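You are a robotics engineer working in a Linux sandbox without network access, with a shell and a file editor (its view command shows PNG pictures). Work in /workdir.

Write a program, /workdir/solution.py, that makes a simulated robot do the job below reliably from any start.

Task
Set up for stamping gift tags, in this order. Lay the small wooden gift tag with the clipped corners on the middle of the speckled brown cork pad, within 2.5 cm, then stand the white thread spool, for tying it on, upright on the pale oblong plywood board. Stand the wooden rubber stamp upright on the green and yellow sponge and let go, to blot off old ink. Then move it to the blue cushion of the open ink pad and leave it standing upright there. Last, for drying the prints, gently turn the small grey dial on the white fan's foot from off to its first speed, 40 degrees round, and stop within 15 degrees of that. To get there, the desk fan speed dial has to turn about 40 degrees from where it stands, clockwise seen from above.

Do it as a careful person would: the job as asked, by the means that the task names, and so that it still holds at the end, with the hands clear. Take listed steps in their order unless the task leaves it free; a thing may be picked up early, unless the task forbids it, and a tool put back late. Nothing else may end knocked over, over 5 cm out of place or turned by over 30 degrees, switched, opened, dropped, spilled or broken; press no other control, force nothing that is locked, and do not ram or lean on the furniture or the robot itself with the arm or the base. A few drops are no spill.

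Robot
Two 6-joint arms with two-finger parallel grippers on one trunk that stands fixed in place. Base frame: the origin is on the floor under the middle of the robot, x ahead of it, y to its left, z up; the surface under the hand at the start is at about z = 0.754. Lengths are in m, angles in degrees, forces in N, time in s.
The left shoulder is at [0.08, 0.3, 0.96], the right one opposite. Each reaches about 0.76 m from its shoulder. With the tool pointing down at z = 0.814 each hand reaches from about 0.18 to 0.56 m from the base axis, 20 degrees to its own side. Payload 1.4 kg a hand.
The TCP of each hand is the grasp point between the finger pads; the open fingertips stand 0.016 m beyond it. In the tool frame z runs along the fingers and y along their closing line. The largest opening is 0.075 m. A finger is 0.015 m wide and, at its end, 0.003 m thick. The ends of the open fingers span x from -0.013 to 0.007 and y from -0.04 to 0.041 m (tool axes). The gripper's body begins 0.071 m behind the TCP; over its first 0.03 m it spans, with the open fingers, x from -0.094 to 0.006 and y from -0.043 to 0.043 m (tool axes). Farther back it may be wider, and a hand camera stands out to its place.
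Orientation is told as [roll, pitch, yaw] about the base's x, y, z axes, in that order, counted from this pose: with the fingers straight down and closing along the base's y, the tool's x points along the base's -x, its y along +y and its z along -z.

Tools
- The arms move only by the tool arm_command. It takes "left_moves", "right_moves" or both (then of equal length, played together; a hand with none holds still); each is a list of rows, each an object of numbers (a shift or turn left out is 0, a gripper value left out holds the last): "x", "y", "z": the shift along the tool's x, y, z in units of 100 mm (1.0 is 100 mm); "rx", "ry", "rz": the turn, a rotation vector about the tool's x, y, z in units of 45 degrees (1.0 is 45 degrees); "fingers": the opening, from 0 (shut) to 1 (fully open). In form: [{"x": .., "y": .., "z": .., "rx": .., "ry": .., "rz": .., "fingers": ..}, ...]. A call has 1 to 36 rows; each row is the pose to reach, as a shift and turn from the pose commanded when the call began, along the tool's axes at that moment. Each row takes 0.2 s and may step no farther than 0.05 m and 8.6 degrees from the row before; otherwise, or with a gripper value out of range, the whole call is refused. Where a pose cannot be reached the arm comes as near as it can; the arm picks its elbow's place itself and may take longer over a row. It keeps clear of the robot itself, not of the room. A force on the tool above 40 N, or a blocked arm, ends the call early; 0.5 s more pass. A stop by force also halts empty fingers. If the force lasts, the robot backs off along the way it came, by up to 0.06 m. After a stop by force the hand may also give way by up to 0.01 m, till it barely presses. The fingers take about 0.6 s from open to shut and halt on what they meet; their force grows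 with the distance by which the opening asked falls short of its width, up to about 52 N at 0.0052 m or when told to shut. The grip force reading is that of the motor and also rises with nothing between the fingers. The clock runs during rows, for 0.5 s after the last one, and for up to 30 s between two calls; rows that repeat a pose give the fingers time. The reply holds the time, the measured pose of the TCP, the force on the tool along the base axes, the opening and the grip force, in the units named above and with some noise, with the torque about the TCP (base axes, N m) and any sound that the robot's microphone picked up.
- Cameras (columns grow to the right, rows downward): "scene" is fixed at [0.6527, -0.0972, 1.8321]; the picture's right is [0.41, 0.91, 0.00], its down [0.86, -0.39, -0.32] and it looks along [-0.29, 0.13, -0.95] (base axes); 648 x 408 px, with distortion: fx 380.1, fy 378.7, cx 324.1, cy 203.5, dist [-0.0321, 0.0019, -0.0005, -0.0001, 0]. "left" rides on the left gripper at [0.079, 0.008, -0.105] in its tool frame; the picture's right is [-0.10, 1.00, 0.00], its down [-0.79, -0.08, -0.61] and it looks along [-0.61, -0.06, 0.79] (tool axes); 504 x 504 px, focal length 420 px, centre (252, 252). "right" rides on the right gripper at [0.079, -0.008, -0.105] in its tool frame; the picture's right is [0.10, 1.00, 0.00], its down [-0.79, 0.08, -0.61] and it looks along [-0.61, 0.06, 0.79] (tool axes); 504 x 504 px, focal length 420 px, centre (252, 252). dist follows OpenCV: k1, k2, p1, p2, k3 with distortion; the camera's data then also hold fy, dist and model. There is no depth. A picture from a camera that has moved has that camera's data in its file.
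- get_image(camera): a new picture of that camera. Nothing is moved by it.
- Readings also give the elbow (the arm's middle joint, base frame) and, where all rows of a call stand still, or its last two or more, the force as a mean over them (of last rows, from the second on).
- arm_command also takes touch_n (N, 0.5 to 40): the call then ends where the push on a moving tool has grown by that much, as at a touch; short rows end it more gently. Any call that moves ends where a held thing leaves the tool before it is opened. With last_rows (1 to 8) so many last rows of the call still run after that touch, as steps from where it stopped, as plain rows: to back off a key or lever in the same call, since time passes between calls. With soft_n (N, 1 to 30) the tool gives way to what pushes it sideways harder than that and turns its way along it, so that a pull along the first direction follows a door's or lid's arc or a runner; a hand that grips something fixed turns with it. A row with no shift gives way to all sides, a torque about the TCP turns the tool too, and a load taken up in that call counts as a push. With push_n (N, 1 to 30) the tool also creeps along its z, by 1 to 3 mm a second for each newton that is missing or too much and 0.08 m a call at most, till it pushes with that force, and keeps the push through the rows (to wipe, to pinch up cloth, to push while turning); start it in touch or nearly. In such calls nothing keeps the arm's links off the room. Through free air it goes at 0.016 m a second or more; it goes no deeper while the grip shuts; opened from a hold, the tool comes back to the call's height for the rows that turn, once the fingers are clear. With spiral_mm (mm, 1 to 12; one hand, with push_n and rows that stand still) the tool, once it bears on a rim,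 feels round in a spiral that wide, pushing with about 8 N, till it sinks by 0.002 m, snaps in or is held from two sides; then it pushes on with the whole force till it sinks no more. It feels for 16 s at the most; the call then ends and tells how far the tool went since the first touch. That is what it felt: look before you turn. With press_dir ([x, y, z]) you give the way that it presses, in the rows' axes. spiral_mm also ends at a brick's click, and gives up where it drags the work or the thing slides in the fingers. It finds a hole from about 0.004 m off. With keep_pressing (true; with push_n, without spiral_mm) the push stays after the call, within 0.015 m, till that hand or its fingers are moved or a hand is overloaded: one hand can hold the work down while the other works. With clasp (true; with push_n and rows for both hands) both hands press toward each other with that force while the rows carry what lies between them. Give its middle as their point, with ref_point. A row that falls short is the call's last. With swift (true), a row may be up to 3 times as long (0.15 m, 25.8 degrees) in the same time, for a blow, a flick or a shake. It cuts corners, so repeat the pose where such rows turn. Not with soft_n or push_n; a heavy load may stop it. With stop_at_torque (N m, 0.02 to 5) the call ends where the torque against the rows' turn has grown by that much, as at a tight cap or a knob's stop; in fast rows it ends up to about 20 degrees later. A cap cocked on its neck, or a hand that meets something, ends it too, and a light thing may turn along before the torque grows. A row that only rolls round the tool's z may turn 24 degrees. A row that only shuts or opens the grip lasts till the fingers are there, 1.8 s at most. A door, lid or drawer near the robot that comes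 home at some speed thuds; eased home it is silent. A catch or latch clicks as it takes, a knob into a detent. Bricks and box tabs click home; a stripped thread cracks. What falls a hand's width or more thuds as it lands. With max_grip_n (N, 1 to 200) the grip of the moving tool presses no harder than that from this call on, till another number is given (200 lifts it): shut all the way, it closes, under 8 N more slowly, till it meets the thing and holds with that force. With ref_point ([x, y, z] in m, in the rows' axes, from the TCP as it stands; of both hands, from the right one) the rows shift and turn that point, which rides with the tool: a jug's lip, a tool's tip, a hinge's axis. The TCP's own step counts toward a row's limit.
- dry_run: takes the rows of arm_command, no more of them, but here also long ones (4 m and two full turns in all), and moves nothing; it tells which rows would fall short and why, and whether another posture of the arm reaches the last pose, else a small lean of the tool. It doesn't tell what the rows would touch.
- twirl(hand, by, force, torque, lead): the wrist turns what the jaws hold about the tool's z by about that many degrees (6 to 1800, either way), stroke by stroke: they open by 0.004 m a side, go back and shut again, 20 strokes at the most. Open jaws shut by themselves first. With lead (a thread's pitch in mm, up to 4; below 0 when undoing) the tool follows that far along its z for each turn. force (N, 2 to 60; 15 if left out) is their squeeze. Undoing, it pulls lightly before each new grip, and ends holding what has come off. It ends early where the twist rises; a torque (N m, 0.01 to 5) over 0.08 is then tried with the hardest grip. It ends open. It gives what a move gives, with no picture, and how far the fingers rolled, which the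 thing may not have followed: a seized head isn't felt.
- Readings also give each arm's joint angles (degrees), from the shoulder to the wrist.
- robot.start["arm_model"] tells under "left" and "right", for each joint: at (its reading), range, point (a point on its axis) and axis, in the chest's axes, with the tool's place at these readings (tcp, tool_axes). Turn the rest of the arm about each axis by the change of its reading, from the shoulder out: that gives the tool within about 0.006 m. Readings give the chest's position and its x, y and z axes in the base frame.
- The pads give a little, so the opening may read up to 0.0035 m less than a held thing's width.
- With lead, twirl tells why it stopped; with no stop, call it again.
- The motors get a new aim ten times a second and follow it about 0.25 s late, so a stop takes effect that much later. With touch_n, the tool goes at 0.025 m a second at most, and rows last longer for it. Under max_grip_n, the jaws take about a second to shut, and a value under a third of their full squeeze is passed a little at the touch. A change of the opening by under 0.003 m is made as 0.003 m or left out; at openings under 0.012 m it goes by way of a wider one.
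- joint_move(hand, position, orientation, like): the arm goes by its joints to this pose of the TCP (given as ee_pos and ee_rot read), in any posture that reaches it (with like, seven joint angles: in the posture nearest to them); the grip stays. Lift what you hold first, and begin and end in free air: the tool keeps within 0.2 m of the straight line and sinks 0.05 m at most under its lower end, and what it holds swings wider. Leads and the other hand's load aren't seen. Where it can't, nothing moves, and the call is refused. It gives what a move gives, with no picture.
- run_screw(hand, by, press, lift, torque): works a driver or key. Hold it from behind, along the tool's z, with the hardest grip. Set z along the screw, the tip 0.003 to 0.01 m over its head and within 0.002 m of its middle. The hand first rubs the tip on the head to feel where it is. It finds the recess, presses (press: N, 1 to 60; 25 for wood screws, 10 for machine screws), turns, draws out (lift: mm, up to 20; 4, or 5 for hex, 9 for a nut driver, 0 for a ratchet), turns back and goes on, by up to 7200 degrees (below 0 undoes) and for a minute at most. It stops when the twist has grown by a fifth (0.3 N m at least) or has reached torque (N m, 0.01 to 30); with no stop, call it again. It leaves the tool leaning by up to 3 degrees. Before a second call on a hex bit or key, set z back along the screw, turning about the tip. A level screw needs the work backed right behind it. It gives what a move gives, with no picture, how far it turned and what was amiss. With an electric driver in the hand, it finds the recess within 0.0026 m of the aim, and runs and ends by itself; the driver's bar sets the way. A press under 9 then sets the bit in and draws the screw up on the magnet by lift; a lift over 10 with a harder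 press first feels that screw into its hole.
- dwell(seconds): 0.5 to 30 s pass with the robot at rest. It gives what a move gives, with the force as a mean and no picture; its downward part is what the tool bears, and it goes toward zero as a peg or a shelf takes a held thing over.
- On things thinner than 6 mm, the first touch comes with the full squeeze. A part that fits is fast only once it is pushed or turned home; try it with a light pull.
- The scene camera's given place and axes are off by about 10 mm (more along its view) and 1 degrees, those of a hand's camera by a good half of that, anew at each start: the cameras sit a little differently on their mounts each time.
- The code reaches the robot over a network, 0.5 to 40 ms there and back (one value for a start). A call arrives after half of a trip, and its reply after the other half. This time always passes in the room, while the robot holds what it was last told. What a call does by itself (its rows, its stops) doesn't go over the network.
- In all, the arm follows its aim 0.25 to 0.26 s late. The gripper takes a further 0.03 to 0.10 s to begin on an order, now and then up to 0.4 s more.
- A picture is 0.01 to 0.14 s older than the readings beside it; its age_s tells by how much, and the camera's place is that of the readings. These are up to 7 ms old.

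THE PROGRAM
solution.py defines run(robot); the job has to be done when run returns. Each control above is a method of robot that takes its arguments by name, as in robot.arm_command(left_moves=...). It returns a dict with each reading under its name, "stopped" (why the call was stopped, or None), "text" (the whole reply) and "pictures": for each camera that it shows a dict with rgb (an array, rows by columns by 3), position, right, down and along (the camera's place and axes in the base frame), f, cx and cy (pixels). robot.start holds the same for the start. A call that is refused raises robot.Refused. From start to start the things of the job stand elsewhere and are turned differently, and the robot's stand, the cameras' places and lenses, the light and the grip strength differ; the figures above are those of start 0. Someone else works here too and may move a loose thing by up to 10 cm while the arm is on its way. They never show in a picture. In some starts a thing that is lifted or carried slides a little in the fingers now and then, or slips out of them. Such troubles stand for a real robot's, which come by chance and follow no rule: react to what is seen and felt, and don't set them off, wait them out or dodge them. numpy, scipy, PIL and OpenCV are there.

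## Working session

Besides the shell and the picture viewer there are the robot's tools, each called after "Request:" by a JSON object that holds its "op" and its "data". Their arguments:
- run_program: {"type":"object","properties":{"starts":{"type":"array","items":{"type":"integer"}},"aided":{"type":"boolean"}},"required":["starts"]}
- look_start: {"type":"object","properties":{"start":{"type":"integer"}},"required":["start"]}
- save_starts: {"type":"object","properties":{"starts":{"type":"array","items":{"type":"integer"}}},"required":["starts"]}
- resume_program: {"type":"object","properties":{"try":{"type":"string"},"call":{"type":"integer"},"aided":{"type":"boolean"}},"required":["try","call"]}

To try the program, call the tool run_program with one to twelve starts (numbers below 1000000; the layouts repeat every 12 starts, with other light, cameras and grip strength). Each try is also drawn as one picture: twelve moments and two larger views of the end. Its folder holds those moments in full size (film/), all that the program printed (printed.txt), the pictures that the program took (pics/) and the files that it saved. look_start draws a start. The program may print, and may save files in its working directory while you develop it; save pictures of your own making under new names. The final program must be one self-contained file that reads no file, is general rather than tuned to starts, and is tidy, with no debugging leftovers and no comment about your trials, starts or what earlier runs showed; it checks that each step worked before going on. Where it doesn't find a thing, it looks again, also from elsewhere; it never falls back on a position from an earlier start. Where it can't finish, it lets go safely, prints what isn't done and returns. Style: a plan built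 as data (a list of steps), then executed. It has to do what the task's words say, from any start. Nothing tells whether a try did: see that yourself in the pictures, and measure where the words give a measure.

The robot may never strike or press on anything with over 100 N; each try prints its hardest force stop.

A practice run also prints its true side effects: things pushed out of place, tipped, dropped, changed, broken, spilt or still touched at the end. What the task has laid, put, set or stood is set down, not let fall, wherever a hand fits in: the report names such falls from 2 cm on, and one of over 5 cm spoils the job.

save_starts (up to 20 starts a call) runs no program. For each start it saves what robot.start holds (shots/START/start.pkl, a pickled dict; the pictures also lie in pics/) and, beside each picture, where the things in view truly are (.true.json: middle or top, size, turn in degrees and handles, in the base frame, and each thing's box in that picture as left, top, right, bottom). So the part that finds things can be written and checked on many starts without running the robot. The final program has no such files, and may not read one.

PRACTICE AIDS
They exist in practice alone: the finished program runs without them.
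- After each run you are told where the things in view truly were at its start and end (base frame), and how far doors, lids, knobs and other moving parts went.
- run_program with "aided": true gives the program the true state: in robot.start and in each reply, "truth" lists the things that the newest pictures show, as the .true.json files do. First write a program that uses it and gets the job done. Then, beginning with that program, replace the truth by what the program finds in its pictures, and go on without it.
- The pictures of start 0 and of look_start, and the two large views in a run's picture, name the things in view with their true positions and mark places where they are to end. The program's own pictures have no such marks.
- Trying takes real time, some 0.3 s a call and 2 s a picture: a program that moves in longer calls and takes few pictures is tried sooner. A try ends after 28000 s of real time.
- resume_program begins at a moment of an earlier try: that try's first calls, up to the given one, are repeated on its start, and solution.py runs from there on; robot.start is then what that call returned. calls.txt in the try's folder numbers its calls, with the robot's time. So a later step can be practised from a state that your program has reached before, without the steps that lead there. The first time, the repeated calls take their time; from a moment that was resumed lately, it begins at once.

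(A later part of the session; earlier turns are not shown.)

```bash
cd /workdir && cat src/a_geometry.py src/b_kinematics.py src/c_colours.py
```

```text
from dataclasses import dataclass, field

import cv2
import numpy as np
from scipy import ndimage
from scipy.spatial.transform import Rotation

DEG = np.pi / 180
UP = np.array([0.0, 0.0, 1.0])


# ---------------------------------------------------------------- geometry

def frame(position=(0, 0, 0), rotation=np.eye(3)):
    pose = np.eye(4)
    pose[:3, :3], pose[:3, 3] = rotation, position
    return pose


def turn(axes, *degrees):
    """Pose that turns about the named fixed axes, in that order."""
    return frame(rotation=Rotation.from_euler(axes, degrees, degrees=True).as_matrix().reshape(3, 3))


def twist(six):
    """Pose from a shift and a rotation vector."""
    return frame(six[:3], Rotation.from_rotvec(six[3:]).as_matrix())


def untwist(pose):
    return np.r_[pose[:3, 3], Rotation.from_matrix(pose[:3, :3]).as_rotvec()]


def apply(pose, points):
    """A point or points carried by one pose, or by each of a stack of poses."""
    shift = pose[..., :3, 3] if np.ndim(points) == 1 else pose[..., None, :3, 3]
    return points @ np.swapaxes(pose[..., :3, :3], -1, -2) + shift


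def raised(pose, height):
    return frame(height * UP) @ pose


def heading(vector):
    return np.arctan2(vector[1], vector[0]) / DEG


def angle_between(poses, pose):
    """Degrees by which each of the poses is turned from another."""
    return np.arccos(np.clip(((poses[..., :3, :3] * pose[:3, :3]).sum(axis=(-1, -2)) - 1) / 2, -1, 1)) / DEG


def wrapped(angle, period=360):
    return (angle + period / 2) % period - period / 2


def aim(position, azimuth, tilt=0.0, roll=0.0):
    """Tool pose: fingers down, then leant by `tilt` so that they point toward `azimuth`."""
    return frame(position) @ turn("zyz", roll, -tilt, azimuth) @ turn("y", 180)


inv = np.linalg.inv
norm = np.linalg.norm


# ---------------------------------------------------------------- shapes

def prism(outline, *heights):
    return np.array([[x, y, z] for x, y in outline for z in heights])


def slab(length, width, *heights, corner=0.0):
    arc = np.linspace(0, np.pi / 2, 5 if corner else 1)
    return prism([(i * (length / 2 - corner + corner * np.cos(a)), j * (width / 2 - corner + corner * np.sin(a)))
                  for i in (-1, 1) for j in (-1, 1) for a in arc], *heights)


def lathe(*profile):
    """Round body from (radius, height) pairs."""
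    around = np.linspace(0, 2 * np.pi, 32, endpoint=False)
    return np.array([[r * np.cos(a), r * np.sin(a), z] for r, z in profile for a in around])


@dataclass(frozen=True)
class Stance:
    """A way in which a thing can rest."""
    period: int             # turn after which it looks the same; 0 if round
    height: float = 0.0     # of the middle of its foot over what it rests on
    lean: float = 0.0
    spin: float = 0.0


@dataclass(eq=False)
class Thing:
    """What a thing looks like. Its frame stands in the middle of its foot, x along its length."""
    name: str
    size: tuple             # length, width, height
    colour: str
    parts: list             # convex parts that show this colour
    stances: tuple          # upright comes first
    backdrops: tuple = ()   # colours, besides the table's, that it may be seen against
    give: float = 0.0003    # how unsure its height and level are
    hold: tuple = None      # height at which the fingers take it, its width there, and their force

    def __post_init__(self):
        self.points = np.vstack(self.parts)
        self.middle = (self.points.min(axis=0) + self.points.max(axis=0)) / 2


TAG = Thing("gift tag", (.1, .06, .004), "pale",
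            [prism([(.05, -.03), (.05, .03), (-.034, .03), (-.05, .014), (-.05, -.014), (-.034, -.03)], .004)],
            (Stance(360),), ("tan",), hold=(0.0, .06, 25))
CORK = Thing("cork pad", (.09, .07, .018), "tan", [slab(.09, .07, 0, .018)], (Stance(180),))
BOARD = Thing("plywood board", (.13, .09, .009), "wood", [slab(.13, .09, 0, .009)], (Stance(180),))
SPOOL = Thing("thread spool", (.028, .028, .043), "white",
              [lathe((.0142, .001), (.0142, .004)), lathe((.0126, .004), (.0126, .04)),
               lathe((.0142, .04), (.0142, .043))],
              (Stance(0), Stance(180, .014, 90)), ("wood", "green", "blue"), hold=(.026, .028, 20))
SPONGE = Thing("sponge", (.096, .066, .035), "green", [slab(.095, .065, .027, .034, corner=.009)],
               (Stance(180),), ("wood",), 0.001)
INK = Thing("ink cushion", (.096, .058, .014), "blue", [slab(.101, .061, .014)], (Stance(180),), ("dark",), 0.002)
STAMP = Thing("rubber stamp", (.062, .032, .078), "wood",
              [slab(.061, .031, .003, .016), lathe((.008, .016), (.008, .038)),
               lathe((.008, .037), (.0135, .052), (.0155, .0575), (.016, .062), (.0147, .068), (.0125, .0715),
                     (.008, .075), (.003, .0772))],
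              (Stance(180), Stance(360, .016, 90), Stance(360, .035, 110, 90)), ("green", "blue", "dark"),
              hold=(.061, .032, 30))
FOOT = Thing("fan's foot", (.22, .22, .036), "white", [lathe((.11, 0), (.1075, .01))], (Stance(0),))
DIAL = Thing("speed dial", (.031, .031, .024), "grey",
             [lathe((.0162, 0), (.0149, .014)), slab(.029, .0085, .014, .0252)], (Stance(180, .035),), ("light",),
             hold=(.0125, .031, 30))
LOOSE = (SPONGE, INK, BOARD, CORK, TAG, SPOOL, STAMP)      # what others can rest on comes first
THINGS = (*LOOSE, FOOT, DIAL)


# ---------------------------------------------------------------- kinematics

class Chain:
    """One arm's kinematics; every method takes a stack of postures (radians) or poses."""

    def __init__(self, start, hand):
        model = start["arm_model"][hand]
        chest = frame(start["chest position"], np.array(start["chest axes"]).T)
        self.joints = [k for k, (low, high) in enumerate(model["range"]) if high > low]
        self.zero = np.array(model["at"])[self.joints] * DEG
        self.low, self.high = np.array(model["range"])[self.joints].T * DEG
        axes = np.array(model["axis"])[self.joints] @ chest[:3, :3].T
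        self.axes = axes / norm(axes, axis=1, keepdims=True)
        self.points = apply(chest, np.array(model["point"])[self.joints])
        self.tool = chest @ frame(model["tcp"], Rotation.from_matrix(np.array(model["tool_axes"]).T).as_matrix())
        self.base = self.points[0]

    def links(self, q):
        """How each link is displaced from the model's posture."""
        q = np.atleast_2d(q)
        turns = Rotation.from_rotvec(((q - self.zero)[..., None] * self.axes).reshape(-1, 3)).as_matrix()
        links = np.zeros((len(q), 6, 4, 4))
        links[..., :3, :3], links[..., 3, 3] = turns.reshape(-1, 6, 3, 3), 1
        links[..., :3, 3] = self.points - np.einsum("nkij,kj->nki", links[..., :3, :3], self.points)
        for k in range(1, 6):
            links[:, k] = links[:, k - 1] @ links[:, k]
        return links

    def forward(self, q):
        poses = self.links(q)[:, 5] @ self.tool
        return poses if np.ndim(q) == 2 else poses[0]

    def inverse(self, poses):
        """Elbow-up postures for the poses, and how far each stays from the joints' ends (below 0: not reached)."""
        poses = np.reshape(poses, (-1, 4, 4))
        wrist = apply(poses, apply(inv(self.tool), self.points[5:]))[:, 0] - self.base
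        azimuth = np.arctan2(wrist[:, 1], wrist[:, 0])
        spin = np.arctan2(poses[:, 1, 1], poses[:, 0, 1]) - np.pi / 2 - azimuth
        q = np.tile(np.radians([0.0, 30, 90, 40, 90, 0]), (len(poses), 1))
        q[:, 0] = azimuth * np.sign(self.axes[0, 2])
        q[:, 5] = wrapped(spin, 2 * np.pi) * np.sign(self.axes[5, 2])
        for _ in range(25):
            links = self.links(q)
            tool = links[:, 5] @ self.tool
            axes = np.einsum("nkij,kj->nki", links[..., :3, :3], self.axes)
            points = np.einsum("nkij,kj->nki", links[..., :3, :3], self.points) + links[..., :3, 3]
            miss = np.c_[poses[:, :3, 3] - tool[:, :3, 3],
                         0.2 * Rotation.from_matrix(poses[:, :3, :3] @ np.swapaxes(tool[:, :3, :3], 1, 2)).as_rotvec()]
            jacobian = np.concatenate([np.cross(axes, tool[:, None, :3, 3] - points), 0.2 * axes], axis=2)
            step = np.linalg.solve(jacobian @ np.swapaxes(jacobian, 1, 2) + 1e-5 * np.eye(6),
                                   jacobian @ miss[..., None])[..., 0]
            q = np.clip(q + step / np.maximum(1, np.abs(step).max(axis=1, keepdims=True) / 0.4), self.low, self.high)
        room = np.minimum(q - self.low, self.high - q).min(axis=1) / DEG
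        return q, np.where(norm(miss, axis=1) < 3e-4, room, -1.0)


# ---------------------------------------------------------------- pictures

def colour_masks(rgb):
    """The picture, balanced on the table's orange, and a mask for each material."""
    image = cv2.GaussianBlur(rgb.astype(np.float32), (0, 0), 0.8)
    glare = image[..., 0] > 245
    orange = (image[..., 1] < 0.5 * image[..., 0]) & (image[..., 0] > 110)
    if orange.mean() > 0.02:
        gain = np.array([220, 86, 58]) / np.median(image[orange], axis=0)
        image *= np.sqrt(gain * gain[0]).astype(np.float32)
    r, g, b = np.moveaxis(image + 1, 2, 0)
    green = (g > 1.15 * r) & (g > 1.1 * b)
    blue = (b > 1.25 * r) & (b > 1.12 * g) & (b > 80)
    dark = (np.maximum(r, np.maximum(g, b)) < 85) & ~green & ~blue
    table = ((g - 0.5 * b < 0.34 * r) | glare) & (g < 0.62 * r) & ~dark
    warm = ~table & ~dark & (g < 1.08 * r)
    wood = warm & (b < 0.86 * g)
    pale = wood & (g + b > 1.41 * r) & (r > 125)
    neutral = warm & ~wood & (b < 1.2 * r)
    grey = (dark | (r < 1.6 * g) & ~green & ~blue) & (g < 0.72 * cv2.morphologyEx(g, cv2.MORPH_CLOSE, np.ones((1, 121), np.uint8)))
    return image, {"table": table, "dark": dark, "wood": wood, "pale": pale, "tan": wood & ~pale, "green": green,
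                   "blue": blue, "white": neutral & (r > 100), "grey": grey, "light": ~grey & ~dark}


@dataclass(eq=False)
class View:
    """One picture, with the readings that it was taken at."""
    camera: str
    lens: dict
    posture: np.ndarray = None
    reading: np.ndarray = None
    gap: float = 0.0
    seen: set = field(default_factory=set)

    def __post_init__(self):
        self.image, self.masks = colour_masks(self.lens["rgb"])
        self.hidden = np.zeros(self.image.shape[:2], np.uint8)
        self.focal = np.array([self.lens["f"], self.lens.get("fy", self.lens["f"])])
        self.middle = np.array([self.lens["cx"], self.lens["cy"]]) - 0.5
        self.radial = np.asarray(self.lens.get("dist", (0, 0)))[:2]

    def stretch(self, flat):
        r2 = np.minimum((flat ** 2).sum(axis=-1, keepdims=True), 2.0)
        return 1 + self.radial[0] * r2 + self.radial[1] * r2 ** 2

    def project(self, points):
        """Pixels of points that are given in the camera's frame."""
        flat = points[..., :2] / np.maximum(points[..., 2:], 0.01)
        return flat * self.stretch(flat) * self.focal + self.middle

    def on_level(self, eye, pixels, height):
        """Where the pixels' rays from the camera pose `eye` come down to a height."""
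        seen = flat = (np.asarray(pixels) - self.middle) / self.focal
        for _ in range(3):
            flat = seen / self.stretch(flat)
        rays = np.concatenate([flat, np.ones_like(flat[..., :1])], axis=-1) @ eye[:3, :3].T
        return eye[:3, 3] + rays * (height - eye[2, 3]) / np.minimum(rays[..., 2:], -1e-3)

    def paint(self, canvas, parts, scale=1.0, corner=(0, 0)):
        """Fills the outlines of convex parts that are given in the camera's frame."""
        for part in parts:
            pixels = (self.project(part) - corner + 0.5) * scale - 0.5
            cv2.fillConvexPoly(canvas, cv2.convexHull(np.int32(np.round(16 * pixels))), 1, shift=4)
        return canvas

    def shown(self, points):
        """Share of the points, given in the camera's frame, that lie in the picture and aren't masked."""
        columns, rows = np.int32(np.clip(self.project(points), -1, np.array(self.hidden.shape[::-1]))).T + 1
        clear = np.pad(self.hidden, 1, constant_values=1)[rows, columns].T == 0
        return np.mean(clear & (points[..., 2] > 0.04), axis=-1)

    def evidence(self, thing):
        """+1 where a pixel has the thing's colour, -1 where it shows a backdrop, 0 where it tells nothing."""
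        backdrop = np.any([self.masks[colour] for colour in ("table", *thing.backdrops)], axis=0)
        return np.where(self.hidden, 0, np.where(self.masks[thing.colour], 1, -1 * backdrop)).astype(np.float32)


def sample(image, pixels):
    return cv2.remap(image, pixels.astype(np.float32), None, cv2.INTER_LINEAR)


def match(view, evidence, thing, placed, reach):
    """Slides the thing's outline (`placed`: its pose in the camera's frame) up to `reach` pixels each way.

    Gives the best score (1 at most) and the pixel that the thing's middle then lies on."""
    parts = [apply(placed, part) for part in thing.parts]
    pixels = view.project(np.vstack(parts))
    extent = np.ptp(pixels, axis=0) + 1
    scale = min(1.0, 40 / np.sqrt(extent.prod()))
    corner, span = pixels.min(axis=0) - 5 / scale, np.int32(extent * scale) + 11
    inside = view.paint(np.zeros(span[::-1], np.uint8), parts, scale, corner)
    ring = cv2.dilate(inside, np.ones((9, 9), np.uint8)) - cv2.dilate(inside, np.ones((3, 3), np.uint8))
    weights = np.float32(inside / inside.sum() - ring / ring.sum()) / 2
    steps = int(reach * scale) + 1
    patch = cv2.warpAffine(evidence, np.c_[np.eye(2) * scale, (0.5 - corner) * scale - 0.5 + steps],
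                           tuple(span + 2 * steps))
    told = cv2.matchTemplate(np.abs(patch), np.abs(weights), cv2.TM_CCORR)
    scores = cv2.matchTemplate(patch, weights, cv2.TM_CCORR) / np.maximum(told, 0.3 + 0.6 * told)
    _, score, _, where = cv2.minMaxLoc(scores)
    return score, view.project(apply(placed, thing.middle)) + (np.array(where) - steps) / scale


def outline(view, thing, placed):
    """Points along the thing's outline: where they lie on the thing, their pixels and outward normals."""
    hulls = [(part, view.project(apply(placed, part))) for part in thing.parts]
    orders = [cv2.convexHull(np.float32(pixels), returnPoints=False)[:, 0] for _, pixels in hulls]
    found = []
    for (part, pixels), order in zip(hulls, orders):
        loop = np.r_[order, order[0]]
        sides = np.diff(pixels[loop], axis=0)
        run = np.r_[0, np.cumsum(norm(sides, axis=1))]
        stops = np.arange(1, run[-1], max(2.5, run[-1] / 110))
        side = np.searchsorted(run, stops) - 1
        points = np.column_stack([np.interp(stops, run, part[loop, k]) for k in range(3)])
        at = view.project(apply(placed, points))
        normals = sides[side][:, ::-1] * [1, -1] / norm(sides[side], axis=1, keepdims=True)
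        others = [np.float32(p[o]) for (_, p), o in zip(hulls, orders) if p is not pixels]
        free = [all(cv2.pointPolygonTest(other, tuple(spot), False) < 0 for other in others)
                for spot in at + 2.5 * normals]
        found.append(np.c_[points, at, normals][np.array(free, bool)])
    found = np.vstack(found)
    return found[:, :3], found[:, 3:5], found[:, 5:]


def edges(view, evidence, thing, placed, reach):
    """Seeks the thing's real edge within `reach` pixels of its expected outline.

    Gives points on the thing, the edge's pixels, its normals, and how many points could have been told."""
    points, pixels, normals = outline(view, thing, placed)
    steps = np.arange(-reach - 4, reach + 4.1, 0.5)
    lines = pixels[:, None] + steps[:, None] * normals[:, None]
    strips = np.lib.stride_tricks.sliding_window_view(sample(evidence, lines), 17, axis=1)
    inner, outer = strips[..., :7].mean(axis=2), strips[..., 10:].mean(axis=2)
    jump = inner - outer + 0.3 * (strips[..., 6] - strips[..., 10])
    best = np.argmax(jump - 0.4 * np.abs(steps[8:-8]) / reach, axis=1)
    rows = np.arange(len(best))
    colours = np.lib.stride_tricks.sliding_window_view(sample(view.image, lines), 17, axis=1)[rows, best, :, 3:-3]
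    contrast = colours[..., 0] - colours[..., -1]
    share = np.einsum("ncs,nc->ns", colours - colours[..., -1:], contrast) / (1 + (contrast ** 2).sum(axis=1))[:, None]
    shift = steps[best + 3] + 0.5 * (np.clip(share, 0, 1).sum(axis=1) - 0.5)
    good = (inner[rows, best] > 0.45) & (outer[rows, best] < -0.3)
    here = strips[:, strips.shape[1] // 2]
    telling = good | ((np.abs(here[:, :4]).mean(axis=1) > 0.7) & (np.abs(here[:, -4:]).mean(axis=1) > 0.7))
    return points[good], (pixels + shift[:, None] * normals)[good], normals[good], telling.sum(), len(points)
```

```bash
cd /workdir && cat src/d_world.py src/e_space.py
```

```text
# ---------------------------------------------------------------- what is believed

HANDS = ("left", "right")
TABLE = 0.76
FINGERTIP = np.array([0.004, 0.0012, 0.016])    # the corner that the camera sees, from the pad's face
FINGER = [np.array([[x, y, z] for z, xs, thick in layers for x in xs for y in (0, thick)]) for layers in (
    ((.016, (-.008, .004), .003), (-.01, (-.028, .007), .009)),
    ((-.01, (-.028, .007), .009), (-.045, (-.056, .007), .02)),
    ((-.045, (-.056, .007), .02), (-.066, (-.098, .007), .029)))]


def finger_parts(gap):
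    return [(part + [0, gap / 2, 0]) * [1, side, 1] for side in (-1, 1) for part in FINGER]


class Belief:
    """Mean and covariance of named groups of unknowns (an iterated Kalman filter)."""

    def __init__(self):
        self.slots, self.mean, self.cov = {}, np.zeros(0), np.zeros((0, 0))

    def reset(self, name, mean, sigma):
        if name not in self.slots:
            self.slots[name] = np.arange(len(mean)) + len(self.mean)
            self.mean, self.cov = np.r_[self.mean, mean], np.pad(self.cov, (0, len(mean)))
        slot = self.slots[name]
        self.cov[slot], self.cov[:, slot] = 0, 0
        self.mean[slot], self.cov[slot, slot] = mean, np.square(sigma)

    def loosen(self, name, sigma):
        self.cov[self.slots[name], self.slots[name]] += np.square(sigma)

    def __getitem__(self, name):
        return self.mean[self.slots[name]]

    def doubt(self, name):
        return np.sqrt(self.cov[self.slots[name], self.slots[name]].sum())

    def copy(self):
        twin = Belief()
        twin.slots, twin.mean, twin.cov = dict(self.slots), self.mean.copy(), self.cov.copy()
        return twin

    def updated(self, names, misfit, sigma, guess=None):
        """The belief after a measurement, and how much of a surprise that was (chi squared)."""
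        slot = np.concatenate([self.slots[name] for name in names])
        prior, spread = self.mean[slot], self.cov[np.ix_(slot, slot)]
        stiffness, after = inv(spread), self.copy()
        if guess is not None:
            after.mean[slot] = guess.mean[slot]
        for _ in range(4):
            error = misfit(after) / sigma
            jacobian = np.empty((len(error), len(slot)))
            for column, index in enumerate(slot):
                after.mean[index] += 1e-6
                jacobian[:, column] = (misfit(after) / sigma - error) / 1e-6
                after.mean[index] -= 1e-6
            usual = max(3 * np.median(np.abs(error)), 1e-3)
            weighted = jacobian.T / (1 + (error / usual) ** 2 * (len(error) > 8))
            posterior = inv(stiffness + weighted @ jacobian)
            after.mean[slot] += posterior @ (stiffness @ (prior - after.mean[slot]) - weighted @ error)
        change, gain = after.mean[slot] - prior, self.cov[:, slot] @ stiffness
        after.mean = self.mean + gain @ change
        after.cov = self.cov + gain @ (posterior - spread) @ gain.T
        after.cov = (after.cov + after.cov.T) / 2
        return after, change @ stiffness @ change


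def resting(state):
    """Pose from x, y, height over the table, yaw, two leans and the spin about the thing's own axis."""
    lean = Rotation.from_euler("ZYX", state[3:6]).as_matrix()
    cos, sin = np.cos(state[6]), np.sin(state[6])
    return frame(state[:3], lean @ [[cos, -sin, 0], [sin, cos, 0], [0, 0, 1]])


def lens_pose(picture):
    axes = np.column_stack([picture["right"], picture["down"], picture["along"]])
    return frame(picture["position"], Rotation.from_matrix(axes).as_matrix())


def read_pose(reply, hand):
    return frame(reply[hand + "_ee_pos"]) @ turn("xyz", *reply[hand + "_ee_rot"]) @ turn("y", 180)


class World:
    """Where things are, and how the arms and cameras differ from their readings; every look refines both."""

    def __init__(self, start):
        self.chains = {hand: Chain(start, hand) for hand in HANDS}
        self.mounts = {hand: inv(read_pose(start, hand)) @ lens_pose(start["pictures"][hand]) for hand in HANDS}
        self.mounts["scene"] = lens_pose(start["pictures"]["scene"])
        self.known, self.phantoms, self.postures, self.tips = set(), [], {}, {hand: [] for hand in HANDS}
        self.belief = Belief()
        for thing in THINGS:
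            self.belief.reset(thing, np.zeros(7), np.ones(7))
        self.belief.reset("blur", [0.0], [1.0])
        self.belief.reset("play", np.zeros(6), np.ones(6))
        self.belief.reset("table", [TABLE], [0.003])
        self.belief.reset("scene", np.zeros(6), np.r_[0.012, 0.012, 0.025, [1.2 * DEG] * 3])
        for hand in HANDS:
            self.belief.reset(hand, np.zeros(6), np.r_[0.005, 0.005, 0.012, [0.7 * DEG] * 3])
            self.belief.reset(hand + " joints", np.zeros(6), np.array([0.4, 0.7, 0.9, 2.5, 2, 2]) * DEG)
            self.align(View(hand, start["pictures"][hand], None, read_pose(start, hand), start[hand + "_finger_gap"]))

    @property
    def table(self):
        return self.belief["table"][0]

    def tool(self, hand, posture, reading, belief=None):
        """The tool's true pose at a reading."""
        read, true = self.chains[hand].forward(np.array([posture, posture + (belief or self.belief)[hand + " joints"]]))
        return true @ inv(read) @ reading

    def eye(self, view, belief=None):
        belief = belief or self.belief
        mount = self.mounts[view.camera] @ twist(belief[view.camera])
        if view.camera == "scene":
            return mount
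        return self.tool(view.camera, view.posture, view.reading, belief) @ twist(belief["play"]) @ mount

    def pose(self, thing, belief=None):
        belief = belief or self.belief
        return raised(resting(belief[thing]), belief["table"][0])

    def place(self, thing):
        return apply(self.pose(thing), thing.middle)

    def expect(self, thing, pose):
        """Notes that a thing has been set down at about this pose."""
        axes = Rotation.from_matrix(pose[:3, :3])
        lying = pose[2, 2] < 0.8
        yaw, lean, spin = axes.as_euler("ZXZ") if lying else (heading(pose[:, 0]) * DEG, 0, 0)
        self.belief.reset(thing, [*pose[:3, 3] - self.table * UP, yaw, 0, lean, spin],
                          [0.01, 0.01, 0.001, 10 * DEG if thing.stances[int(lying)].period else 1e-3, 0.02, 0.02, 1e-3])
        self.known.add(thing)

    def placed(self, view, thing, belief=None):
        """The thing's pose in the camera's frame."""
        return inv(self.eye(view, belief)) @ self.pose(thing, belief)

    def support(self, thing, spot, margin=0.003):
        """The known thing that `thing` would rest on at a spot, or None for the table."""
        for other in (SPONGE, CORK, INK, BOARD):
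            if thing in (TAG, SPOOL, STAMP) and other in self.known:
                if np.all(np.abs(apply(inv(self.pose(other)), spot)[:2]) < np.array(other.size[:2]) / 2 + margin):
                    return other
        return None

    def level(self, support):
        """Height of a support's top over the table."""
        return 0.0 if support is None else self.belief[support][2] + support.size[2]

    def cores(self, view, evidence, thing, near, within):
        """Pixels in the thick of patches of the thing's colour that are about as broad as it would look there."""
        eye, height = self.eye(view), self.table + thing.stances[0].height + thing.middle[2]
        depth = cv2.distanceTransform(np.uint8(cv2.blur(evidence, (3, 3)) > 0.1), cv2.DIST_L2, 3)
        rows, columns = np.nonzero(depth)
        far = norm(view.on_level(eye, np.c_[columns, rows], height)[:, :2] - near[:2], axis=1) > within
        depth[rows[far], columns[far]] = 0
        for _ in range(60):
            _, radius, _, pixel = cv2.minMaxLoc(depth)
            if radius < 1.9:
                return
            expected = view.project(apply(inv(eye), thing.points - thing.middle + view.on_level(eye, pixel, height)))
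            breadth, length = sorted(cv2.minAreaRect(np.float32(expected))[1])
            cv2.circle(depth, pixel, int(max(1.3 * radius, 0.3 * length)), 0, -1)
            if 0.15 * breadth < radius < 0.9 * breadth and length < 600:
                yield np.array(pixel), length

    def oddness(self, thing, stance, state):
        """What speaks against a find: it lies on its side, is far out, or is where a close look showed none."""
        far = min(norm((state[:3] - chain.base)[:2]) for chain in self.chains.values())
        return (0.08 * bool(stance.lean) + 2 * max(0, far - 0.64)
                + 0.25 * sum(other is thing and norm(spot[:2] - state[:2]) < 0.04 for other, spot in self.phantoms))

    def candidates(self, view, thing, near, within):
        """States in which the picture may show the thing, best first, as (score, stance, state)."""
        eye, evidence = self.eye(view), view.evidence(thing)

        def attempt(stance, yaw, level, pixel, reach):
            state = np.array([0, 0, level + stance.height, yaw * DEG, 0, stance.lean * DEG, stance.spin * DEG])
            offset = apply(resting(state), thing.middle) + self.table * UP
            state[:2] = (view.on_level(eye, pixel, offset[2]) - offset)[:2]
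            score, pixel = match(view, evidence, thing, inv(eye) @ raised(resting(state), self.table), reach)
            state[:2] = (view.on_level(eye, pixel, offset[2]) - offset)[:2]
            return score, yaw, pixel, state

        found = []
        for core, length in self.cores(view, evidence, thing, near, within):
            under = [view.on_level(eye, core, self.table + rise) for rise in (0.01, 0.04, 0.08)]
            for support in {None, *(self.support(thing, spot, 0.02) for spot in under)}:
                for stance in thing.stances:
                    yaw, pixel = 0, core
                    for turns, reach in ((range(0, 360, 20), 0.5), (range(-20, 21, 10), 0.2), ((-5, 0, 5), 0.1)):
                        score, yaw, pixel, state = max(
                            (attempt(stance, yaw + by, self.level(support), pixel, reach * length)
                             for by in turns if abs(by) < max(stance.period, 1)), key=lambda tried: tried[0])
                    if score > 0.55 and self.support(thing, apply(resting(state), thing.middle)) is support and not any(
                            norm(state[:3] - other[:3]) < 0.005 and stance == how for _, how, other in found):
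                        found.append((score - self.oddness(thing, stance, state), stance, state))
        return sorted(found, key=lambda tried: -tried[0])

    def measure(self, view, thing, before, pixel=None):
        """Fits the thing's outline, from a belief and, if given, the pixel of its middle. Gives (quality, belief)."""
        evidence = view.evidence(thing)
        unknowns = [view.camera, "table", "blur", thing] + [view.camera + " joints", "play"] * (view.camera in HANDS)
        per_mm = 0.001 * view.focal[0] / norm(self.placed(view, thing, before)[:3, 3])
        before.reset("blur", [-0.25 - 0.1 * per_mm], [0.3 + 0.1 * per_mm])
        before.loosen(thing, [0.0005, 0.0005, 0.0002, 0.3 * DEG * bool(thing.stances[0].period), 0, 0, 0])
        after = before

        def seen(belief, points):
            return view.project(apply(self.placed(view, thing, belief), points))

        if pixel is not None:
            after, _ = before.updated(unknowns, lambda belief: seen(belief, thing.middle) - pixel, 1 + per_mm)
        for reach in (round(2 + 3 * per_mm), round(2 + per_mm), 2):
            points, pixels, normals, telling, total = edges(view, evidence, thing, self.placed(view, thing, after), reach)
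            if len(points) < max(8, 0.35 * total):
                return 0.0, before

            def misfit(belief):
                return ((seen(belief, points) - pixels) * normals).sum(axis=1) + belief["blur"]

            sigma = (0.4 + 0.15 * per_mm) * np.sqrt(max(1, len(points) / 14))
            after, surprise = before.updated(unknowns, misfit, sigma, after)
        inliers = (np.abs(misfit(after)) < 0.7 + 0.5 * per_mm).sum()
        return inliers / max(telling, 0.55 * total) - max(0, surprise - 12) / 50, after

    def confirm(self, view, thing, shown):
        """Says whether the picture shows a known thing where it was, and learns from it if so."""
        if thing not in self.known or view.shown(apply(self.placed(view, thing), thing.points)) < shown:
            return False
        reach = 0.06 + 1.5 * self.belief.doubt(view.camera + " joints") if view.camera in HANDS else 0.02
        score, pixel = match(view, view.evidence(thing), thing, self.placed(view, thing), reach * view.focal[0])
        quality, after = self.measure(view, thing, self.belief.copy(), pixel) if score > 0.5 else (0.0, None)
        if quality > 0.7:
            self.belief = after
            view.seen.add(thing)
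        return quality > 0.7

    def seek(self, view, thing, near, within):
        """Says whether the picture shows the thing within some distance of a spot, and puts it there if so."""
        best, chosen = 1.15, None
        for score, stance, state in self.candidates(view, thing, near, within)[:6]:
            give = thing.give if state[2] - stance.height < 0.002 else 0.002
            lean = give / thing.size[0]
            before = self.belief.copy()
            before.reset(thing, state, [0.05, 0.05, give, 1.0 if stance.period else 1e-3,
                                        lean, lean + 0.05 * bool(stance.lean), 1e-3])
            quality, after = self.measure(view, thing, before)
            if quality > 0.6 and score + quality > best:
                best, chosen = score + quality, after
        if chosen is not None:
            self.belief = chosen
            self.known.add(thing)
            view.seen.add(thing)
        return chosen is not None

    def forget(self, thing):
        """Notes that a thing is not where it was taken to be."""
        self.known.discard(thing)
        self.phantoms = [*self.phantoms[-3:], (thing, self.place(thing))]

    def vacant(self, view, thing):
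        """Whether the picture shows that a known thing is no longer where it was."""
        inside = view.paint(np.zeros_like(view.hidden), [apply(self.placed(view, thing), part) for part in thing.parts])
        evidence = view.evidence(thing)[inside > 0]
        return evidence.sum() < -0.2 * len(evidence)

    def in_camera(self, hand, points, belief=None):
        """Points of the tool's frame in the frame of its camera."""
        return apply(inv(self.mounts[hand] @ twist((belief or self.belief)[hand])), points)

    def align(self, view):
        """Learns how a camera sits on its hand from the open fingertips, once two pictures agree on one."""
        for side in (-1, 1):
            corner = (FINGERTIP + [0, view.gap / 2, 0]) * [1, side, 1]
            tip, earlier = fingertip(view, view.project(self.in_camera(view.camera, corner))), self.tips[view.camera]
            if tip is None:
                continue
            if any(norm(tip - pixel) < 2 and norm(view.reading - reading) > 0.1 for pixel, reading in earlier):
                after, surprise = self.belief.updated(
                    [view.camera], lambda belief: view.project(self.in_camera(view.camera, corner, belief)) - tip, 1.0)
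                self.belief = after if surprise < 30 else self.belief
            earlier.append((tip, view.reading))

    def admit(self, view, load=()):
        """Takes in a hand's new picture: allows for the arm's play, and masks the fingers and their load."""
        self.belief.reset("play", np.zeros(6), np.r_[[0.0007] * 3, [0.2 * DEG] * 3])
        moved = np.abs(view.posture - self.postures.get(view.camera, view.posture))
        self.postures[view.camera] = view.posture
        self.belief.loosen(view.camera + " joints", np.array([0.01, 0.06, 0.06, 0.1, 0.2, 0.1]) * DEG
                           + moved * [0, 0.008, 0.008, 0.012, 0.004, 0.002])
        if view.gap > 0.074:
            self.align(view)
        view.paint(view.hidden, [self.in_camera(view.camera, part) for part in finger_parts(view.gap)])
        view.hidden = cv2.dilate(view.hidden, np.ones((7, 7), np.uint8))
        covered = view.paint(np.zeros_like(view.hidden), [self.in_camera(view.camera, part) for part in load])
        view.hidden |= cv2.dilate(covered, np.ones((31, 31), np.uint8))


def fingertip(view, expected):
    """Pixel of a fingertip that stands clear against the table near where it is expected, or None."""
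    column, row = np.int32(expected) - 45
    window = np.s_[row:row + 110, column:column + 90]
    count, labels = cv2.connectedComponents(np.uint8(view.image[window][..., 0] < 125))
    label = np.bincount(labels[-1], minlength=2)[1:].argmax() + 1
    finger = labels == label
    top = np.argmax(finger.sum(axis=1) >= 3)
    widths = finger.sum(axis=1)
    if count < 2 or not 5 < top < 85 or not 4 <= widths[top + 3] <= 16 or not 13 <= widths[top + 20] <= 36:
        return None
    middle = np.nonzero(finger[top + 1:top + 4])[1].mean()
    red = view.image[window][top - 4:top + 4, max(0, round(middle) - 1):round(middle) + 2, 0].mean(axis=1)
    edge = top - 4.5 + np.clip((red - red[-1]) / (red[0] - red[-1] + 1e-6), 0, 1).sum()
    return np.array([column + middle, row + edge])


# ---------------------------------------------------------------- room to move

OPENING = 0.075
CAGE_HEIGHT = 0.265
TIP_BALLS = [(.002, .014, .002), (-.006, .014, .002)]      # x, z, radius
FINGER_BALLS = [(.002, 0, .004), (-.016, 0, .004), (0, -.02, .007), (-.03, -.02, .007), (-.003, -.045, .01),
                (-.048, -.047, .01), (-.007, -.07, .013), (-.046, -.07, .013), (-.086, -.073, .012)]
BODY_BALLS = [*((x, y, -.086, .016) for x in (-.081, -.044, -.009) for y in (-.028, 0, .028)),
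              (-.044, 0, -.13, .036), (-.044, 0, -.185, .04), (-.095, 0, -.185, .038), (-.044, 0, -.25, .05),
              (.02, 0, -.125, .016), (.055, 0, -.125, .013), (.092, 0, -.122, .015)]


def hand_balls(gap=OPENING, tips=True):
    """Balls (x, y, z, radius) that fill the hand, in the tool's frame."""
    return np.array(BODY_BALLS + [(x, side * (gap / 2 + radius), z, radius) for side in (-1, 1)
                                  for x, z, radius in FINGER_BALLS + TIP_BALLS * tips])


def load_balls(thing, grip):
    """The corners and edges of a held thing, in the tool's frame."""
    steps = (-0.5, 0, 0.5)
    points = np.array([(x, y, z) for x in steps for y in steps for z in (0, 1)]) * thing.size
    return np.c_[apply(inv(grip), points), np.zeros(len(points))]


def box_distance(points, half):
    beyond = np.abs(points) - half
    return norm(np.maximum(beyond, 0), axis=-1) + np.minimum(beyond.max(axis=-1), 0)


class Space:
    """Distances to what a hand could hit: known things, and clutter wherever no picture showed bare table."""
    CELL, CORNER, CELLS, CLUTTER = 0.01, np.array([0.05, -0.75, 0.005]), (95, 150, 22), 11

    def __init__(self, world):
        self.world, self.sights, self.field = world, [], None

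    def note(self, view):
        """Keeps a picture's word on where nothing stands: bare table, and the known things that it shows."""
        bare = np.uint8(view.masks["table"])
        for thing in view.seen - {DIAL}:
            placed = self.world.placed(view, thing)
            if view.camera == "scene":
                view.paint(bare, [apply(placed, slab(thing.size[0] + 0.02, thing.size[1] + 0.02, 0, thing.size[2]))])
            elif thing.size[2] < 0.04:
                bare |= cv2.dilate(view.paint(np.zeros_like(bare), [apply(placed, thing.points)]), np.ones((7, 7)))
        bare = cv2.morphologyEx(bare, cv2.MORPH_CLOSE, np.ones((3, 3))) & (view.hidden == 0)
        self.sights = [*self.sights[-60:], (view, cv2.distanceTransform(np.pad(bare, 1), cv2.DIST_L2, 3))]
        self.field = None

    def carve(self):
        cells = np.indices((*self.CELLS[:2], self.CLUTTER)).reshape(3, -1).T
        for view, bare in self.sights:
            points = apply(inv(self.world.eye(view)), cells * self.CELL + self.CORNER + self.world.table * UP)
            columns, rows = np.int32(np.clip(view.project(points) + 1.5, 0, np.array(bare.shape[::-1]) - 1)).T
            cells = cells[bare[rows, columns] * points[:, 2] < 0.008 * view.focal[0]]
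        if FOOT in self.world.known:
            beside_fan = norm((cells * self.CELL + self.CORNER - self.world.place(FOOT))[:, :2], axis=1) > 0.125
            cells = cells[beside_fan]
        free = np.ones(self.CELLS, bool)
        free[tuple(cells.T)] = False
        self.field = ndimage.distance_transform_edt(free) * self.CELL

    def from_clutter(self, points):
        if self.field is None:
            self.carve()
        cells = (points - self.CORNER - self.world.table * UP) / self.CELL
        return ndimage.map_coordinates(self.field, np.moveaxis(cells, -1, 0), order=1, mode="nearest")

    def from_solids(self, points, ignore=()):
        """Distance from the table, the robot's stand, the things of the job and the fan's cage and foot."""
        world = self.world
        stand = world.chains["left"].base
        distances = [points[..., 2] - world.table,
                     box_distance(points - [stand[0] - 0.1, 0, 0], [0.175, stand[1] + 0.15, world.table + 0.14])]
        for thing in world.known - {FOOT, DIAL, *ignore}:
            half = np.array(thing.size) / 2
            distances.append(box_distance(apply(inv(world.pose(thing)), points) - half[2] * UP, half))
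        if FOOT in world.known:
            foot = world.place(FOOT)
            around = np.stack([norm((points - foot)[..., :2], axis=-1), points[..., 2] - world.table], axis=-1)
            distances.append(box_distance(around, [FOOT.size[0] / 2, 0.02]))
            if DIAL in world.known:
                dial = world.place(DIAL)
                local = apply(inv(frame([*dial[:2], world.table + CAGE_HEIGHT]) @ turn("z", heading(foot - dial))), points)
                around = np.stack([local[..., 0] - 0.065, norm(local[..., 1:], axis=-1)], axis=-1)
                distances.append(box_distance(around, [0.03, 0.084]) - 0.05)
            else:
                distances.append(box_distance(around - [0, CAGE_HEIGHT], [0.15, 0.15]))
        return np.min(distances, axis=0)

    def risk(self, poses, balls, ignore=(), margin=0.02):
        """For each tool pose: 0 if the balls keep the margin, about 1 where they graze, far more where they hit."""
        points = apply(poses, balls[:, :3])
        solid = (self.from_solids(points, ignore) - balls[:, 3]).min(axis=-1)
        clutter = np.maximum(0, 1 - (self.from_clutter(points) - balls[:, 3]) / margin) ** 2
        return (np.maximum(0, 1 - solid / margin) ** 2 + np.maximum(0, -solid) * 2000
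                + clutter.max(axis=-1) + 0.1 * clutter.sum(axis=-1))
```

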